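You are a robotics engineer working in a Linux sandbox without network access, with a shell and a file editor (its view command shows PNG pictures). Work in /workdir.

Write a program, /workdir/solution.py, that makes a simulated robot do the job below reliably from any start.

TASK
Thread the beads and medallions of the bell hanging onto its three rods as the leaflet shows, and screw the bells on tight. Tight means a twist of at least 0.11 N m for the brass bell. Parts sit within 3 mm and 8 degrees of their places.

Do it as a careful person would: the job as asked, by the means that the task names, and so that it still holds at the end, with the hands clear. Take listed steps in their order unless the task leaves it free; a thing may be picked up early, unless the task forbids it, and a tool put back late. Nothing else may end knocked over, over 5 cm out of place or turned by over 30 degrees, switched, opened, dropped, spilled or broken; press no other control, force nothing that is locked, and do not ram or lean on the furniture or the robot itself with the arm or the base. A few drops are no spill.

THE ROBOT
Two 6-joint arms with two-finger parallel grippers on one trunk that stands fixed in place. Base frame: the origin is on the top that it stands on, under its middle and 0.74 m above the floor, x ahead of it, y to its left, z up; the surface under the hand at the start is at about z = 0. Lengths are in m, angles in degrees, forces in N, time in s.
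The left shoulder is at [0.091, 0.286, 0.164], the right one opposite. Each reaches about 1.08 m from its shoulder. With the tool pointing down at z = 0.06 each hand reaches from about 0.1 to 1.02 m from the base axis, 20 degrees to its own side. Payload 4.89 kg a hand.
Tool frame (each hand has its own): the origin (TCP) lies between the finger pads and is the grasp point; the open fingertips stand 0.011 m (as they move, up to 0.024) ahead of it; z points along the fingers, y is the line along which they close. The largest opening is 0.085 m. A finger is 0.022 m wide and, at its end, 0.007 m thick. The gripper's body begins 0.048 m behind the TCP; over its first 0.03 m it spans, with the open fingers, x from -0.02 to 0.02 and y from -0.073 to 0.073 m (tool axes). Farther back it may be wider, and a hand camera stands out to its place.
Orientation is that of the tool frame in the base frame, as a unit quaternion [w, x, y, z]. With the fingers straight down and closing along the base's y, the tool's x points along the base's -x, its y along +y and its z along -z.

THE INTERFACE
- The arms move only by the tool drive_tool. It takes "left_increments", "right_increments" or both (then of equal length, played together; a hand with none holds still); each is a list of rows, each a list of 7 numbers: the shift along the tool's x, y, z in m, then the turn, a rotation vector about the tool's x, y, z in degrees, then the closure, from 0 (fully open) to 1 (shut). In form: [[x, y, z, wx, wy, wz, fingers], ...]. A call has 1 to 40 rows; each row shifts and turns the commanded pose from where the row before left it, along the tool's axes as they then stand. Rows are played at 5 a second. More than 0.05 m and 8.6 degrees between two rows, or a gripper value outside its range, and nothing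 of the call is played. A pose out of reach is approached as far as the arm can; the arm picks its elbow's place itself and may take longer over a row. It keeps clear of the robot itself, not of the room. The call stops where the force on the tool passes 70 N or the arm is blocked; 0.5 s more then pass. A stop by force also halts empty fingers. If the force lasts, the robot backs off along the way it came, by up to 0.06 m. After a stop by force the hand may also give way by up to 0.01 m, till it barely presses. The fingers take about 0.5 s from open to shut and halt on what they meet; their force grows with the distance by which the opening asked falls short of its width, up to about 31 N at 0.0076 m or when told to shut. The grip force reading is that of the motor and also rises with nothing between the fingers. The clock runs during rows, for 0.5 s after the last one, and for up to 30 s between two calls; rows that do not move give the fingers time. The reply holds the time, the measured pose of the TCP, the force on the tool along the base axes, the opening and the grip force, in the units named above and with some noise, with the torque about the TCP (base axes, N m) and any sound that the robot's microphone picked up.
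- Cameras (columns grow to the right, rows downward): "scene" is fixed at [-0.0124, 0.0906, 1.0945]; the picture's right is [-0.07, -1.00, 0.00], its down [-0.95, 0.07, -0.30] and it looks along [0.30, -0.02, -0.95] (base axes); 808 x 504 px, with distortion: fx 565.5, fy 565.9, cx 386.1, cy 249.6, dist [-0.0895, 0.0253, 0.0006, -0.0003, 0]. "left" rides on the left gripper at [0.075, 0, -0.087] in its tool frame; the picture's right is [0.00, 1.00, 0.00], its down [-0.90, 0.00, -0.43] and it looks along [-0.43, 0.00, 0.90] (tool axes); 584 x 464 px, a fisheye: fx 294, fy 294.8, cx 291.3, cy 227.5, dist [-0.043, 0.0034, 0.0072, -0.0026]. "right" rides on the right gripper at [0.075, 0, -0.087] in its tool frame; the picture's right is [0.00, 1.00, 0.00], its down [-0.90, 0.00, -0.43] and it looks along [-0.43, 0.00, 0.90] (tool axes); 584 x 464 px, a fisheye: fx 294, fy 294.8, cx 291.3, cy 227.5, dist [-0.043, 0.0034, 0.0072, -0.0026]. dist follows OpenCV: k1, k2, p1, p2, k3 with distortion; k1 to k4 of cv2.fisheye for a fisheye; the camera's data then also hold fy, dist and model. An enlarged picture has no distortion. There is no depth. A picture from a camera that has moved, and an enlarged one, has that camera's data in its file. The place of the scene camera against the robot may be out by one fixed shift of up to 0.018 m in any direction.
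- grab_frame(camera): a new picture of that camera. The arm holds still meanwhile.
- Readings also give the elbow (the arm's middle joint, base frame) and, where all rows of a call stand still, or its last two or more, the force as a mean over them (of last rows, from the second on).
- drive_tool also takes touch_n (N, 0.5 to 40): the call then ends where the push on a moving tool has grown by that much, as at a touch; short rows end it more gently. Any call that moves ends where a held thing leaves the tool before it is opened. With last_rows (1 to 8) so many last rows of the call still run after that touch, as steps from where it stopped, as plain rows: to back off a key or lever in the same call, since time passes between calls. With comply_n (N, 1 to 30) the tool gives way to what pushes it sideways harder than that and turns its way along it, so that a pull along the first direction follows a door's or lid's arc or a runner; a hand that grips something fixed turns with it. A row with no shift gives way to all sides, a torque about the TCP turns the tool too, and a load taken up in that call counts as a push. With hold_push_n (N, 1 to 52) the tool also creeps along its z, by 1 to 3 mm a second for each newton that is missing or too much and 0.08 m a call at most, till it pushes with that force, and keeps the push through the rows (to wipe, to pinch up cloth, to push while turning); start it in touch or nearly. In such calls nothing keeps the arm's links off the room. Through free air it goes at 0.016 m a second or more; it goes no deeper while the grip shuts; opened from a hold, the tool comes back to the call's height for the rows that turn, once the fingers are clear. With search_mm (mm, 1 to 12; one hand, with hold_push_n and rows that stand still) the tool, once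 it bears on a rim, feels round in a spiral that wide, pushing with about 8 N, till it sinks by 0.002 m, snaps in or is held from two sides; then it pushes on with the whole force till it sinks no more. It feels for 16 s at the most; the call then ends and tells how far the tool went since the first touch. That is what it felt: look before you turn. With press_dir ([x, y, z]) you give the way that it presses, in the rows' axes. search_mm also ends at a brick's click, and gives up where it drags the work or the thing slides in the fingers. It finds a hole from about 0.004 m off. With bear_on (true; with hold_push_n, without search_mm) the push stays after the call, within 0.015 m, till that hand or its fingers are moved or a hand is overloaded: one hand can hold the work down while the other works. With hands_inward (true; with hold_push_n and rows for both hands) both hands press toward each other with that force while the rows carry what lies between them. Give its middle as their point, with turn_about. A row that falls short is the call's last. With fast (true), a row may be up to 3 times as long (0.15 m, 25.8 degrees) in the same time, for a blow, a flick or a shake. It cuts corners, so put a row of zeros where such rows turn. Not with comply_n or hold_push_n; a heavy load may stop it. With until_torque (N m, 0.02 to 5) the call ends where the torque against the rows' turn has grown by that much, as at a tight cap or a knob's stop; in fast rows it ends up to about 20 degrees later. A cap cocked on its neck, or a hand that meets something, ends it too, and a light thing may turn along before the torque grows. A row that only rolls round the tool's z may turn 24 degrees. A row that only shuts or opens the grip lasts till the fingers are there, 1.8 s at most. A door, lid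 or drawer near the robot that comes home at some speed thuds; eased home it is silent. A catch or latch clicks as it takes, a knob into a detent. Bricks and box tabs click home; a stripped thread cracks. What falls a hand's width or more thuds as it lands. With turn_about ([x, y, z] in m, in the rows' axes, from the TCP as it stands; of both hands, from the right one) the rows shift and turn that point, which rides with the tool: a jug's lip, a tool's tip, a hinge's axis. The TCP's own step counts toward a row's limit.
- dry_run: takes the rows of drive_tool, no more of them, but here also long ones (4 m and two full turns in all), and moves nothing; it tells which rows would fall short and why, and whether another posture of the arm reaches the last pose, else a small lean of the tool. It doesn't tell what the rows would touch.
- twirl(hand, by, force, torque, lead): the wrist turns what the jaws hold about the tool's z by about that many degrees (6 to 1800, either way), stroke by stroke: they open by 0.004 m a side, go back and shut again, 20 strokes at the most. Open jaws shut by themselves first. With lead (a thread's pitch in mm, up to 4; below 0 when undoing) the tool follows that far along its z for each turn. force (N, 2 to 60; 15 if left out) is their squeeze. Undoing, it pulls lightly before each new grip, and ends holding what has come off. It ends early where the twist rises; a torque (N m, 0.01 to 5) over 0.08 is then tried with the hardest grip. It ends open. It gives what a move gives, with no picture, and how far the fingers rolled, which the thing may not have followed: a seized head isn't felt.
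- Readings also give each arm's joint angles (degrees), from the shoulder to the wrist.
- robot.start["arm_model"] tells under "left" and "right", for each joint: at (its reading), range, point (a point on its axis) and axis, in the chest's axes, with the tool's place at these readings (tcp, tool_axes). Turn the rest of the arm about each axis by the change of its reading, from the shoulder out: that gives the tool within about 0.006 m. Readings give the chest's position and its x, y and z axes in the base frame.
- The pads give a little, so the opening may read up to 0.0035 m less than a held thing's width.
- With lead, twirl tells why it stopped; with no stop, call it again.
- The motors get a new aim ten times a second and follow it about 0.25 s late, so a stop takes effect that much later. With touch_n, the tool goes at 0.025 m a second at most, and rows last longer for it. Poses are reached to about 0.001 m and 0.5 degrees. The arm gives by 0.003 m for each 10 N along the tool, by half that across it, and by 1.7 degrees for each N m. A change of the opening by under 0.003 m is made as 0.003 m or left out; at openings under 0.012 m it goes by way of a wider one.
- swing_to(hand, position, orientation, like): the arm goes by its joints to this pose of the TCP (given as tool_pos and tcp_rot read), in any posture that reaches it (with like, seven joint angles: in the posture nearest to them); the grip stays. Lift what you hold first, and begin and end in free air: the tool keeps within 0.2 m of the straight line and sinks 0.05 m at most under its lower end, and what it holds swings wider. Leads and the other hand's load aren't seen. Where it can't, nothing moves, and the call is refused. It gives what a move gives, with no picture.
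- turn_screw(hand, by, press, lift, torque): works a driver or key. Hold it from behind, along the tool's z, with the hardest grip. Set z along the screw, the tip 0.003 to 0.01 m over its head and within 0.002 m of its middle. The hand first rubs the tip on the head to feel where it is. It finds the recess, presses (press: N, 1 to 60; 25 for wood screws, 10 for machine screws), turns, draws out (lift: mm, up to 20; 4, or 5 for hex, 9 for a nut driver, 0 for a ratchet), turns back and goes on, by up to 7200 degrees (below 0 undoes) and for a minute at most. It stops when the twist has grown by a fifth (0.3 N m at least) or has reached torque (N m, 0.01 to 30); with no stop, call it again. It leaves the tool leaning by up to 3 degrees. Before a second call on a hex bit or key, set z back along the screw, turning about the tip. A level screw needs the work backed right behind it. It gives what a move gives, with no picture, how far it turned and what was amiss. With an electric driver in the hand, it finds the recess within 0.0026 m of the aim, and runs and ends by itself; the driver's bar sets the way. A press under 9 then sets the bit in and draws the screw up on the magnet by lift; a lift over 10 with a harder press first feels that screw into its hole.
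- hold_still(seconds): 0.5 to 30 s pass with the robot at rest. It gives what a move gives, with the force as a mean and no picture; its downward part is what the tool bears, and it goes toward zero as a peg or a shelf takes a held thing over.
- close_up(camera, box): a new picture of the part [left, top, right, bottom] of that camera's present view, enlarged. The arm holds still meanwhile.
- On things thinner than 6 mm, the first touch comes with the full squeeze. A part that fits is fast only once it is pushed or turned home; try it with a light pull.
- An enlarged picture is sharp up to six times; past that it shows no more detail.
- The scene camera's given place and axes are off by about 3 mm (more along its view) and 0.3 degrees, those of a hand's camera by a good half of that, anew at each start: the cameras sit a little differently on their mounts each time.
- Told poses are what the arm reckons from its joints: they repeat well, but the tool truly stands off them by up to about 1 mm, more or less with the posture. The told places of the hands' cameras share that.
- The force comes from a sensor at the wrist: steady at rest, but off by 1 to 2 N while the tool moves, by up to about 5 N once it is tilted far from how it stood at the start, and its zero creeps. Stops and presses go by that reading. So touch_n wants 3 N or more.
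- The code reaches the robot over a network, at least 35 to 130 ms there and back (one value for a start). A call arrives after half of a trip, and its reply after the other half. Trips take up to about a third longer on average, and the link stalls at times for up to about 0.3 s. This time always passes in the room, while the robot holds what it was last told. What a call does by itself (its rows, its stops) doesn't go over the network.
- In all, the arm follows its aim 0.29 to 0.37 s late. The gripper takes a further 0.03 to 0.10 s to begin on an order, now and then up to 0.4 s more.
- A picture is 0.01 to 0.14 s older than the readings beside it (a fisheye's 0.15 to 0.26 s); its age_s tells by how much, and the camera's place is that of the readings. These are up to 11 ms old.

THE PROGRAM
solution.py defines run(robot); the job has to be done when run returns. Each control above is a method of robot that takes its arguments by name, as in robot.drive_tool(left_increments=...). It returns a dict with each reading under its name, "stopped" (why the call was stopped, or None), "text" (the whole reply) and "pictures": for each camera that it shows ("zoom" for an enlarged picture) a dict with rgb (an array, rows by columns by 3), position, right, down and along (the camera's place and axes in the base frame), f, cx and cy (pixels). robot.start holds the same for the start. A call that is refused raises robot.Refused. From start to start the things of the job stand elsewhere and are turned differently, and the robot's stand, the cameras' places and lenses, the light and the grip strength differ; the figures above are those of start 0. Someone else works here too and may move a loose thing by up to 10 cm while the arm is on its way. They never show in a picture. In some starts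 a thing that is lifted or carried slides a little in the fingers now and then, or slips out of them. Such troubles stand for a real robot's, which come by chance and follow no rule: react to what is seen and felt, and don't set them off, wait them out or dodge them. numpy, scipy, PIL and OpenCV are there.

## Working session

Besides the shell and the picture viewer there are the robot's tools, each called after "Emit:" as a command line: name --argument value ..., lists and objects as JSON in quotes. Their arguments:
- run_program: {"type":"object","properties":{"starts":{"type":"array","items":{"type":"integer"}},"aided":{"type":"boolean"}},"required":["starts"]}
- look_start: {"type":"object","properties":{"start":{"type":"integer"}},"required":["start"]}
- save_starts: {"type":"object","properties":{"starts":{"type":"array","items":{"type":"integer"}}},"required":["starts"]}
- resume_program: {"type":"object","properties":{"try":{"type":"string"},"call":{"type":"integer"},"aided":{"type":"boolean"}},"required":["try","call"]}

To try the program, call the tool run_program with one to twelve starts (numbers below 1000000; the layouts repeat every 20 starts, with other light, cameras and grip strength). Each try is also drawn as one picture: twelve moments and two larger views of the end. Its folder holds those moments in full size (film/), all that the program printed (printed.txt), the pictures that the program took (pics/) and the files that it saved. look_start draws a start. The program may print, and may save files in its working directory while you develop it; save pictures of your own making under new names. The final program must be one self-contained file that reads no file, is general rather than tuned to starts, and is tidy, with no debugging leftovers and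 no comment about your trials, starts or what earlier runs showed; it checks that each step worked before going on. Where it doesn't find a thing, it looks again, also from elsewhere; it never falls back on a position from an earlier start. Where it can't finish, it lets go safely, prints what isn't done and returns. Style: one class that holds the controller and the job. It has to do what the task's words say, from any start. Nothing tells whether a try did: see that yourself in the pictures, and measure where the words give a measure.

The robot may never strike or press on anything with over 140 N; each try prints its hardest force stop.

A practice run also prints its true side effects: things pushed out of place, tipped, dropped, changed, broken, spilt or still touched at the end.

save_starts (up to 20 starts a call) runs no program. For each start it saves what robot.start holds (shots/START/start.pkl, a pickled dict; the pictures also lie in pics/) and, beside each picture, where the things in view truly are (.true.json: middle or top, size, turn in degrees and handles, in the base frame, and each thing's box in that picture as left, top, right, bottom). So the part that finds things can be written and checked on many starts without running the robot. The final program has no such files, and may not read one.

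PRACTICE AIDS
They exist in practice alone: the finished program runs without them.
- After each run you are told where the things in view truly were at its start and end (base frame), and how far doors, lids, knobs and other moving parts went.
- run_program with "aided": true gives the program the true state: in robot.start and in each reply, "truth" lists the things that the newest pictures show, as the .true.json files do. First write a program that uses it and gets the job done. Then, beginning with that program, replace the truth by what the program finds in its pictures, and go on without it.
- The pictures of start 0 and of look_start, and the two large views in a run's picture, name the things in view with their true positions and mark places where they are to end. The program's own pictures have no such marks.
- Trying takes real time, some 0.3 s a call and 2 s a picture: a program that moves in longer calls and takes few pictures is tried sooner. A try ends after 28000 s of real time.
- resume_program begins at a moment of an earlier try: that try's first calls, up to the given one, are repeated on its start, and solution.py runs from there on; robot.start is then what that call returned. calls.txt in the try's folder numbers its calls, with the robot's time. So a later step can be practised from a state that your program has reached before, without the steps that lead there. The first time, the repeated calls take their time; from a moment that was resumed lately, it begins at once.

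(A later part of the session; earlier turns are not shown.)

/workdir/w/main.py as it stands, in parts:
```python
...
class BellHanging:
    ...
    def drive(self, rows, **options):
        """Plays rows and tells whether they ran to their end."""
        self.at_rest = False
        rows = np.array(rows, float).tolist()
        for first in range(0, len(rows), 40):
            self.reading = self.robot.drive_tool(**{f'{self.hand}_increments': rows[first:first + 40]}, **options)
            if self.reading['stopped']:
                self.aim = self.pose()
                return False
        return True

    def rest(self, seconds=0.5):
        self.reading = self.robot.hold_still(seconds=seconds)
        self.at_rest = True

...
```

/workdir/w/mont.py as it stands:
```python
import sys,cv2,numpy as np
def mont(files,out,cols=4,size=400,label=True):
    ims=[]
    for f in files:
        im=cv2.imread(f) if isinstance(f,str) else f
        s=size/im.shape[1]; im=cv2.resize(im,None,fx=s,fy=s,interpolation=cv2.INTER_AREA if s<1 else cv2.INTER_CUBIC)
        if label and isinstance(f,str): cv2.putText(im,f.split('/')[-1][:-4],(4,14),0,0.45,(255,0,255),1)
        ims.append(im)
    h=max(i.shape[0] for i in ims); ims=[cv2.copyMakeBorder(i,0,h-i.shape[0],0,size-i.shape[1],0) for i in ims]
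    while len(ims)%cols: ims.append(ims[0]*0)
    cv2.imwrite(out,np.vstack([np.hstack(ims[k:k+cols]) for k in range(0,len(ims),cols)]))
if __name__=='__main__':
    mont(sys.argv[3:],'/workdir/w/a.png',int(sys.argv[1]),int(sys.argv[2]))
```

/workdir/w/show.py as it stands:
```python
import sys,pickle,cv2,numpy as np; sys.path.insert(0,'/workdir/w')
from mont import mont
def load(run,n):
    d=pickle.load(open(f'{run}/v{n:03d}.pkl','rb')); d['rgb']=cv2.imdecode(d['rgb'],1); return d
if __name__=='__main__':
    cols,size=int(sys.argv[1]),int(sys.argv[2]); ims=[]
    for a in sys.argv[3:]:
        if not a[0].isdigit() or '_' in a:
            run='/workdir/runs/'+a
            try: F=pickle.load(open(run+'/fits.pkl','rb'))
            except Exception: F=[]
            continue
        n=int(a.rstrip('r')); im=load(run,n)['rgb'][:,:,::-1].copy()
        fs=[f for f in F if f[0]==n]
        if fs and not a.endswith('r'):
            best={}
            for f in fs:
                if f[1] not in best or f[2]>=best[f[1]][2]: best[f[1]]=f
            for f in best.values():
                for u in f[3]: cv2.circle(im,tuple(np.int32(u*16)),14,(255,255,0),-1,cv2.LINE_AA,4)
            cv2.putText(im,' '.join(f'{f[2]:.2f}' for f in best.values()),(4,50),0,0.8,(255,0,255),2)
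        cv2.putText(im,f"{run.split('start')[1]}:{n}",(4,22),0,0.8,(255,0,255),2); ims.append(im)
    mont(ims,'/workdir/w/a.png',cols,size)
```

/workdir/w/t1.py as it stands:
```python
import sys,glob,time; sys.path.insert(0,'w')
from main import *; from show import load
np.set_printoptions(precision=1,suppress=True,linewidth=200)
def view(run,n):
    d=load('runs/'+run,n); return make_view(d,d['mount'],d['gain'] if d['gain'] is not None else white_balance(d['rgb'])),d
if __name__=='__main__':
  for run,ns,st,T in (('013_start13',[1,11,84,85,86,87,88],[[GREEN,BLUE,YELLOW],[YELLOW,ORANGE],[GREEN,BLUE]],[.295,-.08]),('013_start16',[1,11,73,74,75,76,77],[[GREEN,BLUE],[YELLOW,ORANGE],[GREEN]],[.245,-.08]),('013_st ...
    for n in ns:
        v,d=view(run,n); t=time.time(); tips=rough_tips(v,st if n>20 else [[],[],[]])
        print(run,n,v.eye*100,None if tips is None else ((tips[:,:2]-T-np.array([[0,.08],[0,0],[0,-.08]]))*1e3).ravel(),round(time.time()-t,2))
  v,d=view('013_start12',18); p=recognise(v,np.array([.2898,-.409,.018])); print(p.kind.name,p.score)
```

```bash
cd /workdir && awk '$1>=547 && $1<720' runs/014_start14/log.txt | cut -c1-215 | grep -v "dry_run\|> twist\|\*\*\* twist" | sed 's/drive_tool/drv/; s/hold_still/hs/; s/stopped in row/STOP/' | head -110
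```

```text
 547.7 hs r 0 {'seconds': 0.5} [0.2547, -0.0803, 0.2301] J6 40.0 F [0.6, 0.3, -0.4] T [0.0, 0.09, 0.03] gap 0.0481  
 547.7 close_up pic 97
 547.7 > on_rod [pic97,1,[yellow bead,orange medallion,pink bead,bell]]
 547.7   fit 97 bell_outline [ 0.294  -0.0802  0.1483] d [-0.3 -0.4  1.3] rot [0. 0. 0.] score 0.82
 547.7       bell share 0.85
 547.7 *** on_rod  -> <bell [ 0.294  -0.0802  0.1483] z[0. 0. 1.] yaw-269.8 s0.82 c0.85> 
 547.7 *** add [bell,1] -> None 
 547.7 > run_down [1]
 552.7 drv r 21 {} [0.2945, -0.0801, 0.23] J6 -129.0 F [0.9, -0.1, -0.3] T [0.03, 0.12, 0.04] gap 0.0448  
 553.5 drv r 1 {} [0.2948, -0.0797, 0.2004] J6 -128.9 F [0.7, 0.5, 1.2] T [-0.04, 0.12, 0.02] gap 0.0448  
 555.6 drv r 7 {'touch_n': 8} [0.2948, -0.0796, 0.1701] J6 -128.9 F [0.4, -0.6, 0.2] T [0.12, 0.07, 0.05] gap 0.0448  
 557.4 drv r 5 {} [0.2947, -0.0799, 0.1701] J6 -129.4 F [0.5, -0.9, 0.4] T [0.13, 0.11, 0.03] gap 0.03  
 561.8 drv r 13 {'until_torque': 0.07} [0.2947, -0.0803, 0.1696] J6 131.1 F [0.3, -0.7, 0.1] T [0.04, 0.08, 0.06] gap 0.03  
 563.1 drv r 2 {} [0.2947, -0.0802, 0.1705] J6 131.1 F [0.8, 0.4, -0.2] T [-0.03, 0.1, 0.04] gap 0.0433  
 566.3 drv r 13 {} [0.2946, -0.08, 0.1703] J6 -129.4 F [0.8, 0.2, 0.1] T [-0.01, 0.12, 0.04] gap 0.0433  
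 568.5 drv r 5 {} [0.2946, -0.08, 0.1704] J6 -129.4 F [0.7, 0.4, 0.6] T [-0.03, 0.1, 0.05] gap 0.0303  
 572.5 drv r 13 {'until_torque': 0.07} [0.2948, -0.0804, 0.1698] J6 130.7 F [0.8, -0.1, 0.7] T [0.0, 0.13, 0.06] gap 0.0303  
 573.9 drv r 2 {} [0.2948, -0.0804, 0.1698] J6 130.7 F [0.9, 0.0, 0.8] T [0.01, 0.15, 0.04] gap 0.0425  
 577.1 drv r 13 {} [0.2948, -0.0802, 0.1696] J6 -129.2 F [0.2, 0.8, -0.4] T [-0.1, 0.02, 0.03] gap 0.0425  
 578.7 drv r 5 {} [0.2948, -0.0803, 0.1697] J6 -128.9 F [0.1, 0.8, 0.4] T [-0.13, 0.05, 0.03] gap 0.0303  
 583.2 drv r 13 {'until_torque': 0.07} [0.2948, -0.0805, 0.1697] J6 130.9 F [0.5, 0.4, -0.4] T [-0.05, 0.06, 0.01] gap 0.0303  
 584.5 drv r 2 {} [0.2947, -0.0801, 0.1708] J6 131.4 F [0.7, 0.1, -0.6] T [0.01, 0.08, 0.03] gap 0.0425  
 587.8 drv r 13 {} [0.2945, -0.0798, 0.1705] J6 -129.2 F [0.4, -0.1, -0.1] T [0.02, 0.07, 0.02] gap 0.0425  
 590.3 drv r 5 {} [0.2945, -0.0799, 0.1706] J6 -128.9 F [0.5, 0.2, 0.5] T [-0.04, 0.08, 0.02] gap 0.03  
 594.7 drv r 13 {'until_torque': 0.07} [0.2945, -0.0805, 0.1698] J6 131.2 F [0.2, -0.1, -0.2] T [0.01, 0.05, 0.02] gap 0.03  
 595.9 drv r 2 {} [0.2945, -0.0805, 0.1698] J6 131.2 F [0.1, 0.4, 0.1] T [-0.02, 0.01, 0.04] gap 0.0429  
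 599.3 drv r 13 {} [0.2945, -0.0802, 0.1697] J6 -129.2 F [0.8, 0.4, -0.3] T [-0.04, 0.1, 0.03] gap 0.0433  
 601.7 drv r 5 {} [0.2945, -0.0801, 0.1697] J6 -129.2 F [0.9, 0.2, 0.0] T [-0.03, 0.12, 0.02] gap 0.0292  
 606.5 drv r 13 {'until_torque': 0.07} [0.294, -0.0805, 0.1698] J6 131.0 F [1.2, 1.0, 0.5] T [-0.12, -0.03, 0.0] gap 0.0292  
 607.9 drv r 2 {} [0.2941, -0.0805, 0.1706] J6 130.7 F [0.4, 0.5, 0.4] T [-0.04, 0.03, 0.0] gap 0.0429  
 611.1 drv r 13 {} [0.2941, -0.0795, 0.1706] J6 -129.0 F [0.5, 0.1, -0.3] T [0.02, 0.08, 0.05] gap 0.0429  
 614.4 drv r 5 {} [0.294, -0.0796, 0.1705] J6 -129.0 F [-0.2, 0.2, 0.6] T [-0.01, -0.03, 0.02] gap 0.0303  
 615.7 drv r 13 {'until_torque': 0.07} [0.2944, -0.0797, 0.1709] J6 -83.4 F [0.3, -2.1, 0.5] T [0.02, -0.01, -0.04] gap 0.0292 STOP 4 (right hand): the torque grew by the amount asked; the commanded
 616.9 drv r 2 {} [0.2944, -0.0796, 0.1709] J6 -83.5 F [0.3, 0.6, -0.6] T [-0.05, 0.03, 0.01] gap 0.0425  
 618.1 drv r 3 {} [0.2944, -0.0795, 0.1709] J6 -128.9 F [-0.4, 0.2, -0.4] T [0.01, -0.06, 0.01] gap 0.0425  
 618.1 > tighten []
 619.2 hs r 0 {'seconds': 0.5} [0.2944, -0.0795, 0.1709] J6 -128.7 F [-0.1, 0.1, -0.4] T [0.04, -0.01, 0.0] gap 0.0425  
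 621.2 drv r 5 {} [0.2944, -0.0795, 0.171] J6 -128.7 F [-0.3, 0.0, -0.3] T [0.03, -0.03, -0.01] gap 0.03  
 622.0 drv r 1 {} [0.2943, -0.0788, 0.1711] J6 -116.7 F [-0.2, 2.7, 0.7] T [0.0, 0.05, 0.08] gap 0.0292  
 623.1 hs r 0 {'seconds': 0.5} [0.2943, -0.0791, 0.171] J6 -116.8 F [-0.5, 2.8, 0.9] T [-0.04, 0.03, 0.0] gap 0.0292  
 623.9 drv r 1 {} [0.2943, -0.079, 0.171] J6 -105.0 F [-0.2, 3.3, 2.2] T [0.08, 0.05, 0.13] gap 0.0292  
 625.0 hs r 0 {'seconds': 0.5} [0.2943, -0.079, 0.171] J6 -104.8 F [-0.2, 3.4, 2.1] T [0.07, 0.03, 0.08] gap 0.0292  
 625.8 drv r 1 {} [0.2943, -0.0788, 0.1709] J6 -95.2 F [0.3, 3.9, 3.2] T [0.11, 0.12, 0.16] gap 0.0292  
 626.9 hs r 0 {'seconds': 0.5} [0.2943, -0.0788, 0.1709] J6 -95.1 F [0.0, 4.2, 3.5] T [0.08, 0.07, 0.08] gap 0.0292  
 627.7 drv r 1 {} [0.2943, -0.0788, 0.1709] J6 -85.2 F [0.5, 4.2, 2.2] T [0.05, 0.11, 0.2] gap 0.0292  
 628.7 hs r 0 {'seconds': 0.5} [0.2943, -0.0788, 0.1709] J6 -85.0 F [0.3, 4.2, 2.2] T [0.04, 0.08, 0.12] gap 0.0292  
 629.5 drv r 1 {} [0.2944, -0.0787, 0.1709] J6 -78.6 F [0.4, 4.1, 2.8] T [0.04, 0.07, 0.23] gap 0.0292  
 630.6 hs r 0 {'seconds': 0.5} [0.2944, -0.0787, 0.1709] J6 -78.4 F [0.3, 4.0, 2.6] T [0.06, 0.06, 0.12] gap 0.0292  
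 631.6 drv r 1 {} [0.2945, -0.0788, 0.1709] J6 -71.6 F [1.3, 3.0, 2.5] T [0.12, -0.24, 0.23] gap 0.0292  
 632.7 hs r 0 {'seconds': 0.5} [0.2943, -0.0788, 0.171] J6 -71.4 F [1.2, 3.3, 2.6] T [0.08, -0.16, 0.14] gap 0.0292  
 633.5 drv r 1 {} [0.2945, -0.0788, 0.171] J6 -67.1 F [0.8, 3.8, 2.9] T [0.02, 0.07, 0.28] gap 0.0292  
 634.5 hs r 0 {'seconds': 0.5} [0.2945, -0.0789, 0.171] J6 -66.9 F [0.9, 4.0, 2.8] T [0.04, 0.11, 0.15] gap 0.0292  
 635.4 drv r 1 {} [0.2942, -0.0789, 0.171] J6 -62.5 F [1.6, 3.9, 2.9] T [0.0, 0.0, 0.29] gap 0.0296  
 636.4 hs r 0 {'seconds': 0.5} [0.2941, -0.0789, 0.171] J6 -62.2 F [1.7, 4.0, 2.7] T [0.05, 0.02, 0.13] gap 0.0296  
 637.3 drv r 1 {} [0.2941, -0.0791, 0.171] J6 -56.8 F [0.6, 0.8, 2.4] T [0.03, -0.04, 0.29] gap 0.0296  
 638.4 hs r 0 {'seconds': 0.5} [0.2944, -0.0791, 0.1709] J6 -56.5 F [0.6, 1.2, 2.6] T [-0.02, 0.08, 0.16] gap 0.0296  
 639.4 drv r 1 {} [0.2949, -0.0794, 0.1711] J6 -53.6 F [1.2, 0.4, 3.0] T [-0.06, 0.15, 0.26] gap 0.03  
 640.4 hs r 0 {'seconds': 0.5} [0.295, -0.0794, 0.1711] J6 -53.4 F [1.1, 0.4, 3.1] T [-0.03, 0.17, 0.14] gap 0.03  
 641.2 drv r 1 {} [0.2948, -0.0796, 0.1708] J6 -48.5 F [0.8, -1.3, 2.4] T [0.06, -0.09, 0.18] gap 0.0303  
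 642.3 hs r 0 {'seconds': 0.5} [0.2948, -0.0795, 0.1708] J6 -48.4 F [1.0, -1.5, 2.2] T [0.02, -0.04, 0.13] gap 0.0303  
 643.1 drv r 1 {} [0.2941, -0.0795, 0.1708] J6 -42.4 F [0.3, -1.2, 0.4] T [0.07, -0.04, 0.2] gap 0.0303  
 644.1 hs r 0 {'seconds': 0.5} [0.2941, -0.0795, 0.1709] J6 -42.4 F [0.4, -1.1, 0.0] T [0.07, -0.05, 0.13] gap 0.0303  
 645.0 drv r 1 {} [0.2942, -0.0796, 0.1708] J6 -36.5 F [0.8, 0.2, -0.2] T [-0.09, -0.01, 0.12] gap 0.0303  
 646.0 hs r 0 {'seconds': 0.5} [0.2942, -0.0796, 0.1708] J6 -36.5 F [1.0, 0.1, 0.0] T [-0.06, 0.02, 0.11] gap 0.0303  
 646.9 drv r 1 {} [0.2946, -0.0795, 0.1711] J6 -28.9 F [0.8, 0.4, 0.9] T [-0.01, -0.13, 0.03] gap 0.0296  
 647.9 hs r 0 {'seconds': 0.5} [0.2945, -0.0795, 0.1711] J6 -28.9 F [0.6, 0.4, 0.8] T [0.04, -0.16, -0.01] gap 0.0296  
 648.7 drv r 1 {} [0.2948, -0.0794, 0.1711] J6 -17.4 F [0.1, -0.4, 2.7] T [0.04, -0.07, 0.31] gap 0.03  
 649.8 hs r 0 {'seconds': 0.5} [0.2948, -0.0795, 0.1711] J6 -17.1 F [0.2, 0.1, 2.8] T [0.02, -0.06, 0.19] gap 0.03  
 650.6 drv r 1 {} [0.2946, -0.0796, 0.1711] J6 -14.2 F [0.7, -1.3, 0.4] T [0.06, 0.1, 0.22] gap 0.03  
 651.6 hs r 0 {'seconds': 0.5} [0.2946, -0.0796, 0.1711] J6 -14.1 F [1.0, -1.0, 0.2] T [0.02, 0.14, 0.14] gap 0.03  
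 652.5 drv r 1 {} [0.2939, -0.0796, 0.1709] J6 -9.3 F [1.4, -0.6, 0.0] T [-0.05, 0.01, 0.22] gap 0.0303  
 653.5 hs r 0 {'seconds': 0.5} [0.2938, -0.0796, 0.1709] J6 -9.2 F [1.4, -0.7, 0.1] T [-0.05, 0.01, 0.15] gap 0.0303  
 654.3 drv r 1 {} [0.294, -0.0799, 0.1708] J6 -5.0 F [0.8, -0.9, -0.2] T [-0.12, -0.09, 0.16] gap 0.0303  
 655.4 hs r 0 {'seconds': 0.5} [0.2942, -0.0792, 0.1708] J6 -4.9 F [1.0, -1.7, -0.3] T [-0.12, 0.05, 0.11] gap 0.0303  
 656.6 drv r 2 {} [0.2942, -0.0792, 0.1708] J6 -4.9 F [0.5, 0.4, -0.3] T [-0.04, 0.08, 0.03] gap 0.0429  
 656.6 *** tighten  -> False 
 658.6 drv r 7 {} [0.2942, -0.0791, 0.1707] J6 -129.0 F [0.1, 0.2, 0.7] T [-0.01, 0.0, 0.04] gap 0.0429  
 665.2 drv r 5 {} [0.2942, -0.0791, 0.1707] J6 -129.0 F [0.3, 0.1, 0.7] T [-0.02, 0.04, 0.05] gap 0.0292  
 666.1 drv r 13 {'until_torque': 0.07} [0.2942, -0.0792, 0.1707] J6 -127.9 F [0.3, 0.7, 0.8] T [-0.08, 0.09, -0.19] gap 0.03 STOP 2 (right hand): the torque grew by the amount asked; the commanded p
 667.3 drv r 2 {} [0.2942, -0.0792, 0.1707] J6 -128.5 F [0.2, 0.7, 0.6] T [-0.05, 0.03, 0.04] gap 0.0433  
 668.1 drv r 1 {} [0.2942, -0.0791, 0.1707] J6 -129.5 F [0.1, 0.9, 0.5] T [-0.07, 0.02, 0.03] gap 0.0433  
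 668.1 > tighten []
 669.2 hs r 0 {'seconds': 0.5} [0.2942, -0.0791, 0.1707] J6 -129.5 F [-0.1, 1.0, 0.5] T [-0.09, -0.01, 0.03] gap 0.0433  
 672.0 drv r 5 {} [0.2942, -0.0792, 0.1708] J6 -129.5 F [0.1, 0.7, 0.8] T [-0.08, -0.03, 0.02] gap 0.03  
 672.9 drv r 1 {} [0.2942, -0.0792, 0.171] J6 -118.0 F [0.1, -0.2, 0.5] T [0.0, 0.05, 0.37] gap 0.0296  
 674.0 hs r 0 {'seconds': 0.5} [0.2942, -0.0792, 0.171] J6 -117.7 F [0.2, -0.3, 0.4] T [0.01, 0.04, 0.18] gap 0.0296  
 674.8 drv r 1 {} [0.2941, -0.0792, 0.1711] J6 -113.9 F [0.6, -0.5, 0.7] T [-0.01, 0.11, 0.27] gap 0.03  
 675.8 hs r 0 {'seconds': 0.5} [0.2941, -0.0792, 0.1711] J6 -113.8 F [0.5, -0.7, 0.5] T [0.01, 0.09, 0.17] gap 0.03  
 676.7 drv r 1 {} [0.2939, -0.0788, 0.1711] J6 -108.9 F [0.0, 1.4, 0.4] T [0.01, 0.08, 0.25] gap 0.0303  
 677.7 hs r 0 {'seconds': 0.5} [0.294, -0.0789, 0.1711] J6 -108.8 F [0.0, 1.7, 0.5] T [0.0, 0.08, 0.17] gap 0.0303  
 678.5 drv r 1 {} [0.2939, -0.0788, 0.1711] J6 -103.8 F [0.0, 0.6, 0.0] T [0.06, 0.07, 0.18] gap 0.0303  
 679.6 hs r 0 {'seconds': 0.5} [0.2938, -0.0794, 0.1712] J6 -103.6 F [0.5, 1.9, -0.1] T [0.12, 0.07, 0.14] gap 0.0303  
 680.4 drv r 1 {} [0.2944, -0.0796, 0.171] J6 -96.0 F [0.6, 0.5, 0.4] T [0.01, 0.09, 0.12] gap 0.0303  
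 681.5 hs r 0 {'seconds': 0.5} [0.2943, -0.0796, 0.171] J6 -95.9 F [0.8, 0.3, 0.3] T [-0.01, 0.03, 0.09] gap 0.0303  
 682.3 drv r 1 {} [0.2943, -0.0794, 0.1713] J6 -84.5 F [1.1, 0.0, 1.0] T [0.01, 0.09, 0.16] gap 0.0292  
 683.3 hs r 0 {'seconds': 0.5} [0.2943, -0.0794, 0.1713] J6 -84.5 F [1.1, -0.2, 1.3] T [0.03, 0.08, 0.1] gap 0.0292  
 684.1 drv r 1 {} [0.2944, -0.0792, 0.1712] J6 -73.9 F [1.1, 0.0, 2.8] T [0.08, 0.07, 0.24] gap 0.0303  
 685.2 hs r 0 {'seconds': 0.5} [0.2944, -0.0792, 0.1712] J6 -73.8 F [1.5, 0.1, 2.9] T [0.07, 0.12, 0.16] gap 0.0303  
 686.0 drv r 1 {} [0.2945, -0.0793, 0.1711] J6 -67.9 F [2.0, -0.9, 0.3] T [0.12, 0.04, 0.17] gap 0.0303  
 687.1 hs r 0 {'seconds': 0.5} [0.2945, -0.0792, 0.1711] J6 -67.9 F [1.8, -1.2, 0.4] T [0.1, 0.02, 0.12] gap 0.0303  
 687.9 drv r 1 {} [0.2946, -0.0793, 0.1711] J6 -58.5 F [2.1, -0.9, 0.3] T [0.06, 0.14, 0.11] gap 0.0303  
 689.0 hs r 0 {'seconds': 0.5} [0.2946, -0.0792, 0.1711] J6 -58.5 F [2.0, -0.9, 0.4] T [0.05, 0.12, 0.09] gap 0.0303  
 689.8 drv r 1 {} [0.2947, -0.0791, 0.1713] J6 -47.0 F [1.6, 0.4, 1.1] T [-0.03, 0.1, 0.18] gap 0.0292  
 690.8 hs r 0 {'seconds': 0.5} [0.2947, -0.0791, 0.1714] J6 -47.0 F [1.6, 1.1, 1.3] T [-0.1, 0.1, 0.15] gap 0.0292  
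 691.6 drv r 1 {} [0.2948, -0.0792, 0.1712] J6 -40.4 F [1.7, -0.3, 0.8] T [-0.02, 0.14, 0.26] gap 0.03  
 692.7 hs r 0 {'seconds': 0.5} [0.2948, -0.0791, 0.1712] J6 -40.2 F [1.7, -0.3, 0.8] T [-0.04, 0.14, 0.18] gap 0.03  
 693.5 drv r 1 {} [0.2946, -0.079, 0.1711] J6 -36.2 F [1.6, -0.1, 0.8] T [0.02, 0.01, 0.24] gap 0.0303  
 694.6 hs r 0 {'seconds': 0.5} [0.2944, -0.079, 0.1711] J6 -36.0 F [1.9, 0.1, 0.6] T [0.01, 0.0, 0.16] gap 0.0303  
 695.4 drv r 1 {} [0.2946, -0.0793, 0.171] J6 -30.4 F [0.8, -0.6, 0.3] T [-0.01, -0.06, 0.18] gap 0.0303  
 696.4 hs r 0 {'seconds': 0.5} [0.2946, -0.0793, 0.171] J6 -30.4 F [0.8, -0.6, 0.2] T [-0.01, -0.07, 0.16] gap 0.0303  
```

```bash
cd /workdir && python3 w/show.py 3 560 014_start12 84 85 87 014_start6 1 2 014_start14 1; python3 - <<'EOF'
import sys; sys.path.insert(0,'w')
from t1 import *
np.set_printoptions(precision=2)
for s in (12,13,14,15,16,18,19,0,3,8,17,6):
    g={}
    for f in sorted(glob.glob(f'runs/014_start{s}/v*.pkl'))[2:50]:
        d=load(f'runs/014_start{s}',int(f[-7:-4]))
        if d['gain'] is not None: g[d['hand']]=d['gain']
    print(s,g)
EOF
```

```text
12 {'right': array([1.  , 1.  , 1.03]), 'left': array([1., 1., 1.])}
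13 {'right': array([0.95, 1.  , 1.  ]), 'left': array([0.91, 1.  , 1.02])}
14 {'right': array([0.99, 1.  , 1.01]), 'left': array([1.03, 1.  , 0.98])}
15 {'right': array([0.99, 1.  , 0.95]), 'left': array([1.01, 1.  , 0.96])}
16 {'right': array([0.96, 1.  , 1.04]), 'left': array([0.98, 1.  , 1.03])}
18 {'right': array([1.  , 1.  , 0.98]), 'left': array([0.99, 1.  , 1.  ])}
19 {'right': array([0.96, 1.  , 1.  ]), 'left': array([0.97, 1.  , 1.01])}
0 {'right': array([1.01, 1.  , 1.01]), 'left': array([0.92, 1.  , 1.06])}
3 {'right': array([0.98, 1.  , 1.02]), 'left': array([0.94, 1.  , 1.05])}
8 {'right': array([1.02, 1.  , 1.  ]), 'left': array([0.98, 1.  , 1.01])}
17 {'right': array([1.02, 1.  , 0.96]), 'left': array([1.04, 1.  , 0.95])}
6 {'left': array([0.99, 1.  , 0.96]), 'right': array([0.99, 1.  , 0.97])}
```

View /workdir/w/a.png

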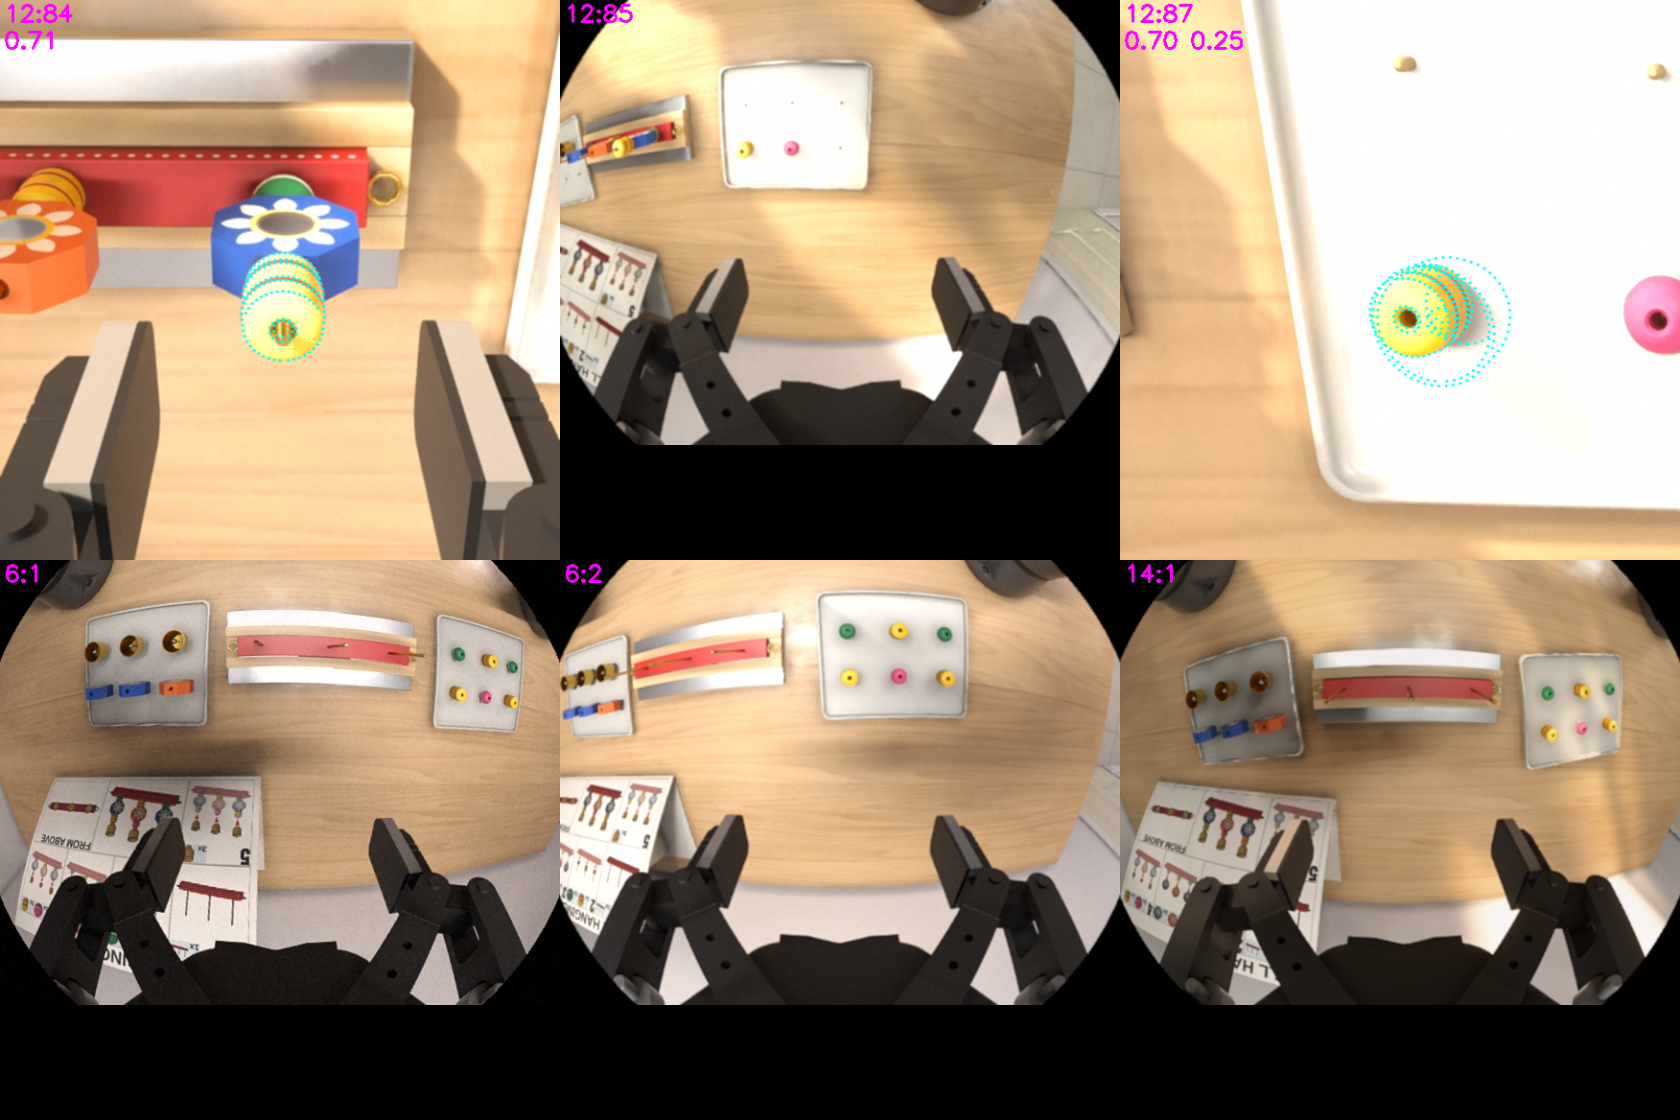

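```bash
cd /workdir && for s in 8 17; do awk -v t=$([ $s = 8 ] && echo 638 || echo 234) '$1>=t' runs/014_start$s/log.txt | grep "pic " | head -8 | tr '\n' ';'; echo; done; python3 - <<'EOF'
import sys; sys.path.insert(0,'w')
from t1 import *
for s,k,lo in ((8,'bell',100),(17,'orange',60)):
    for f in sorted(glob.glob(f'runs/014_start{s}/v*.pkl'))[lo:lo+12]:
        d=load(f'runs/014_start{s}',int(f[-7:-4])); print(s,d['n'],[t for t in d['truth'] or [] if k in t['name'] and t['centre'][2]<0.05 and 'tray' not in t['name']][:1])
EOF
for s in 12 13 14 15 16 18 19 0 3 8 17; do echo $s $(grep -c "measure_held" runs/014_start$s/events.txt) $(grep "measure_held" runs/014_start$s/events.txt | sed 's/.*-> //; s/bore.*//' | awk '{gsub(/[][]/," "); printf "%s%.0f ", substr($1,1,1), $4}') lower_false $(grep -c "lower_onto  -> False" runs/014_start$s/events.txt) hover_false $(grep -c "hover  -> False" runs/014_start$s/events.txt) look_none $(grep -c "look_closely  -> None" runs/014_start$s/events.txt) rods $(grep -c "measure_rods" runs/014_start$s/events.txt) tf $(grep -c "tighten  -> False" runs/014_start$s/events.txt); done
```

```text
 638.6 close_up pic 100; 642.0 grab_frame pic 101; 642.0 close_up pic 102; 642.0 close_up pic 103; 642.0 close_up pic 104; 645.1 grab_frame pic 105; 645.1 close_up pic 106; 645.1 close_up pic 107;
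 234.5 close_up pic 68; 238.1 grab_frame pic 69; 238.1 close_up pic 70; 238.1 close_up pic 71; 238.1 close_up pic 72; 238.1 close_up pic 73; 242.5 grab_frame pic 74; 242.5 close_up pic 75;
8 101 [{'name': 'brass bell', 'centre': [0.313, -0.4, 0.019], 'size': [0.031, 0.03, 0.036], 'yaw': -133.0, 'tilt': 60, 'foot_top_z': [-0.008, 0.047]}]
8 102 [{'name': 'brass bell', 'centre': [0.313, -0.4, 0.019], 'size': [0.031, 0.03, 0.036], 'yaw': -133.0, 'tilt': 60, 'foot_top_z': [-0.008, 0.047]}]
8 103 [{'name': 'brass bell', 'centre': [0.313, -0.4, 0.019], 'size': [0.031, 0.03, 0.036], 'yaw': -133.0, 'tilt': 60, 'foot_top_z': [-0.008, 0.047]}]
8 104 [{'name': 'brass bell', 'centre': [0.313, -0.4, 0.019], 'size': [0.031, 0.03, 0.036], 'yaw': -133.0, 'tilt': 60, 'foot_top_z': [-0.008, 0.047]}]
8 105 [{'name': 'brass bell', 'centre': [0.313, -0.4, 0.019], 'size': [0.031, 0.03, 0.036], 'yaw': -133.0, 'tilt': 60, 'foot_top_z': [-0.008, 0.047]}]
8 106 [{'name': 'brass bell', 'centre': [0.313, -0.4, 0.019], 'size': [0.031, 0.03, 0.036], 'yaw': -133.0, 'tilt': 60, 'foot_top_z': [-0.008, 0.047]}]
8 107 [{'name': 'brass bell', 'centre': [0.313, -0.4, 0.019], 'size': [0.031, 0.03, 0.036], 'yaw': -133.0, 'tilt': 60, 'foot_top_z': [-0.008, 0.047]}]
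8 108 [{'name': 'brass bell', 'centre': [0.313, -0.4, 0.019], 'size': [0.031, 0.03, 0.036], 'yaw': -133.0, 'tilt': 60, 'foot_top_z': [-0.008, 0.047]}]
8 109 [{'name': 'brass bell', 'centre': [0.313, -0.4, 0.019], 'size': [0.031, 0.03, 0.036], 'yaw': -133.0, 'tilt': 60, 'foot_top_z': [-0.008, 0.047]}]
8 110 [{'name': 'brass bell', 'centre': [0.313, -0.4, 0.019], 'size': [0.031, 0.03, 0.036], 'yaw': -133.0, 'tilt': 60, 'foot_top_z': [-0.008, 0.047]}]
8 111 [{'name': 'brass bell', 'centre': [0.313, -0.4, 0.019], 'size': [0.031, 0.03, 0.036], 'yaw': -133.0, 'tilt': 60, 'foot_top_z': [-0.008, 0.047]}]
8 112 [{'name': 'brass bell', 'centre': [0.313, -0.4, 0.019], 'size': [0.031, 0.03, 0.036], 'yaw': -133.0, 'tilt': 60, 'foot_top_z': [-0.008, 0.047]}]
17 61 [{'name': 'orange mirror medallion', 'centre': [0.337, -0.296, 0.027], 'size': [0.044, 0.016, 0.044], 'yaw': -93.0, 'tilt': 0, 'foot_top_z': [0.005, 0.049]}]
17 62 [{'name': 'orange mirror medallion', 'centre': [0.337, -0.296, 0.027], 'size': [0.044, 0.016, 0.044], 'yaw': -93.0, 'tilt': 0, 'foot_top_z': [0.005, 0.049]}]
17 63 [{'name': 'orange mirror medallion', 'centre': [0.337, -0.296, 0.027], 'size': [0.044, 0.016, 0.044], 'yaw': -93.0, 'tilt': 0, 'foot_top_z': [0.005, 0.049]}]
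17 64 [{'name': 'orange mirror medallion', 'centre': [0.337, -0.296, 0.027], 'size': [0.044, 0.016, 0.044], 'yaw': -93.0, 'tilt': 0, 'foot_top_z': [0.005, 0.049]}]
17 65 [{'name': 'orange mirror medallion', 'centre': [0.337, -0.296, 0.027], 'size': [0.044, 0.016, 0.044], 'yaw': -93.0, 'tilt': 0, 'foot_top_z': [0.005, 0.049]}]
17 66 []
17 67 []
17 68 [{'name': 'orange mirror medallion', 'centre': [0.415, -0.079, 0.008], 'size': [0.044, 0.016, 0.044], 'yaw': -103.0, 'tilt': 90, 'foot_top_z': [0.0, 0.016]}]
17 69 [{'name': 'orange mirror medallion', 'centre': [0.415, -0.079, 0.008], 'size': [0.044, 0.016, 0.044], 'yaw': -103.0, 'tilt': 90, 'foot_top_z': [0.0, 0.016]}]
17 70 [{'name': 'orange mirror medallion', 'centre': [0.415, -0.079, 0.008], 'size': [0.044, 0.016, 0.044], 'yaw': -103.0, 'tilt': 90, 'foot_top_z': [0.0, 0.016]}]
17 71 [{'name': 'orange mirror medallion', 'centre': [0.415, -0.079, 0.008], 'size': [0.044, 0.016, 0.044], 'yaw': -103.0, 'tilt': 90, 'foot_top_z': [0.0, 0.016]}]
17 72 [{'name': 'orange mirror medallion', 'centre': [0.415, -0.079, 0.008], 'size': [0.044, 0.016, 0.044], 'yaw': -103.0, 'tilt': 90, 'foot_top_z': [0.0, 0.016]}]
12 7 T18 T16 T18 T22 T23 T23 T15 lower_false 0 hover_false 0 look_none 3 rods 2 tf 0
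13 12 T17 T15 T18 T22 T23 T23 T15 T18 T16 T20 T23 T21 lower_false 0 hover_false 0 look_none 0 rods 2 tf 0
14 12 T17 T16 T18 T22 T22 T22 T16 T17 T15 T20 T22 T21 lower_false 0 hover_false 0 look_none 0 rods 4 tf 20
15 12 T18 T15 T17 T22 T22 T22 T15 T17 T15 T20 T22 T21 lower_false 0 hover_false 0 look_none 0 rods 2 tf 0
16 12 T17 T15 T20 T22 T23 T24 T15 T17 T16 T22 T22 T22 lower_false 0 hover_false 0 look_none 0 rods 2 tf 1
18 12 T18 T16 T18 T23 T22 T21 T15 T18 T15 T20 T22 T21 lower_false 0 hover_false 0 look_none 0 rods 2 tf 0
19 12 T17 T15 T20 T22 T22 T22 T15 T17 T15 T20 T20 T22 lower_false 0 hover_false 0 look_none 0 rods 2 tf 0
0 12 T18 T15 T17 T22 T22 T22 T15 T17 T15 T20 T22 T22 lower_false 0 hover_false 0 look_none 0 rods 2 tf 0
3 12 T17 T15 T17 T22 T22 T22 T15 T17 T15 T22 T22 T23 lower_false 0 hover_false 0 look_none 0 rods 2 tf 1
8 11 T17 T15 T18 T22 T28 T21 T16 T17 T16 T19 T20 lower_false 0 hover_false 0 look_none 0 rods 2 tf 0
17 5 T17 T16 T17 T22 T22 lower_false 1 hover_false 0 look_none 0 rods 2 tf 0
```

```bash
cd /workdir && python3 w/show.py 3 600 014_start8 101 102r 106r 014_start17 69 70r 75r
```

```text
(no output)
```

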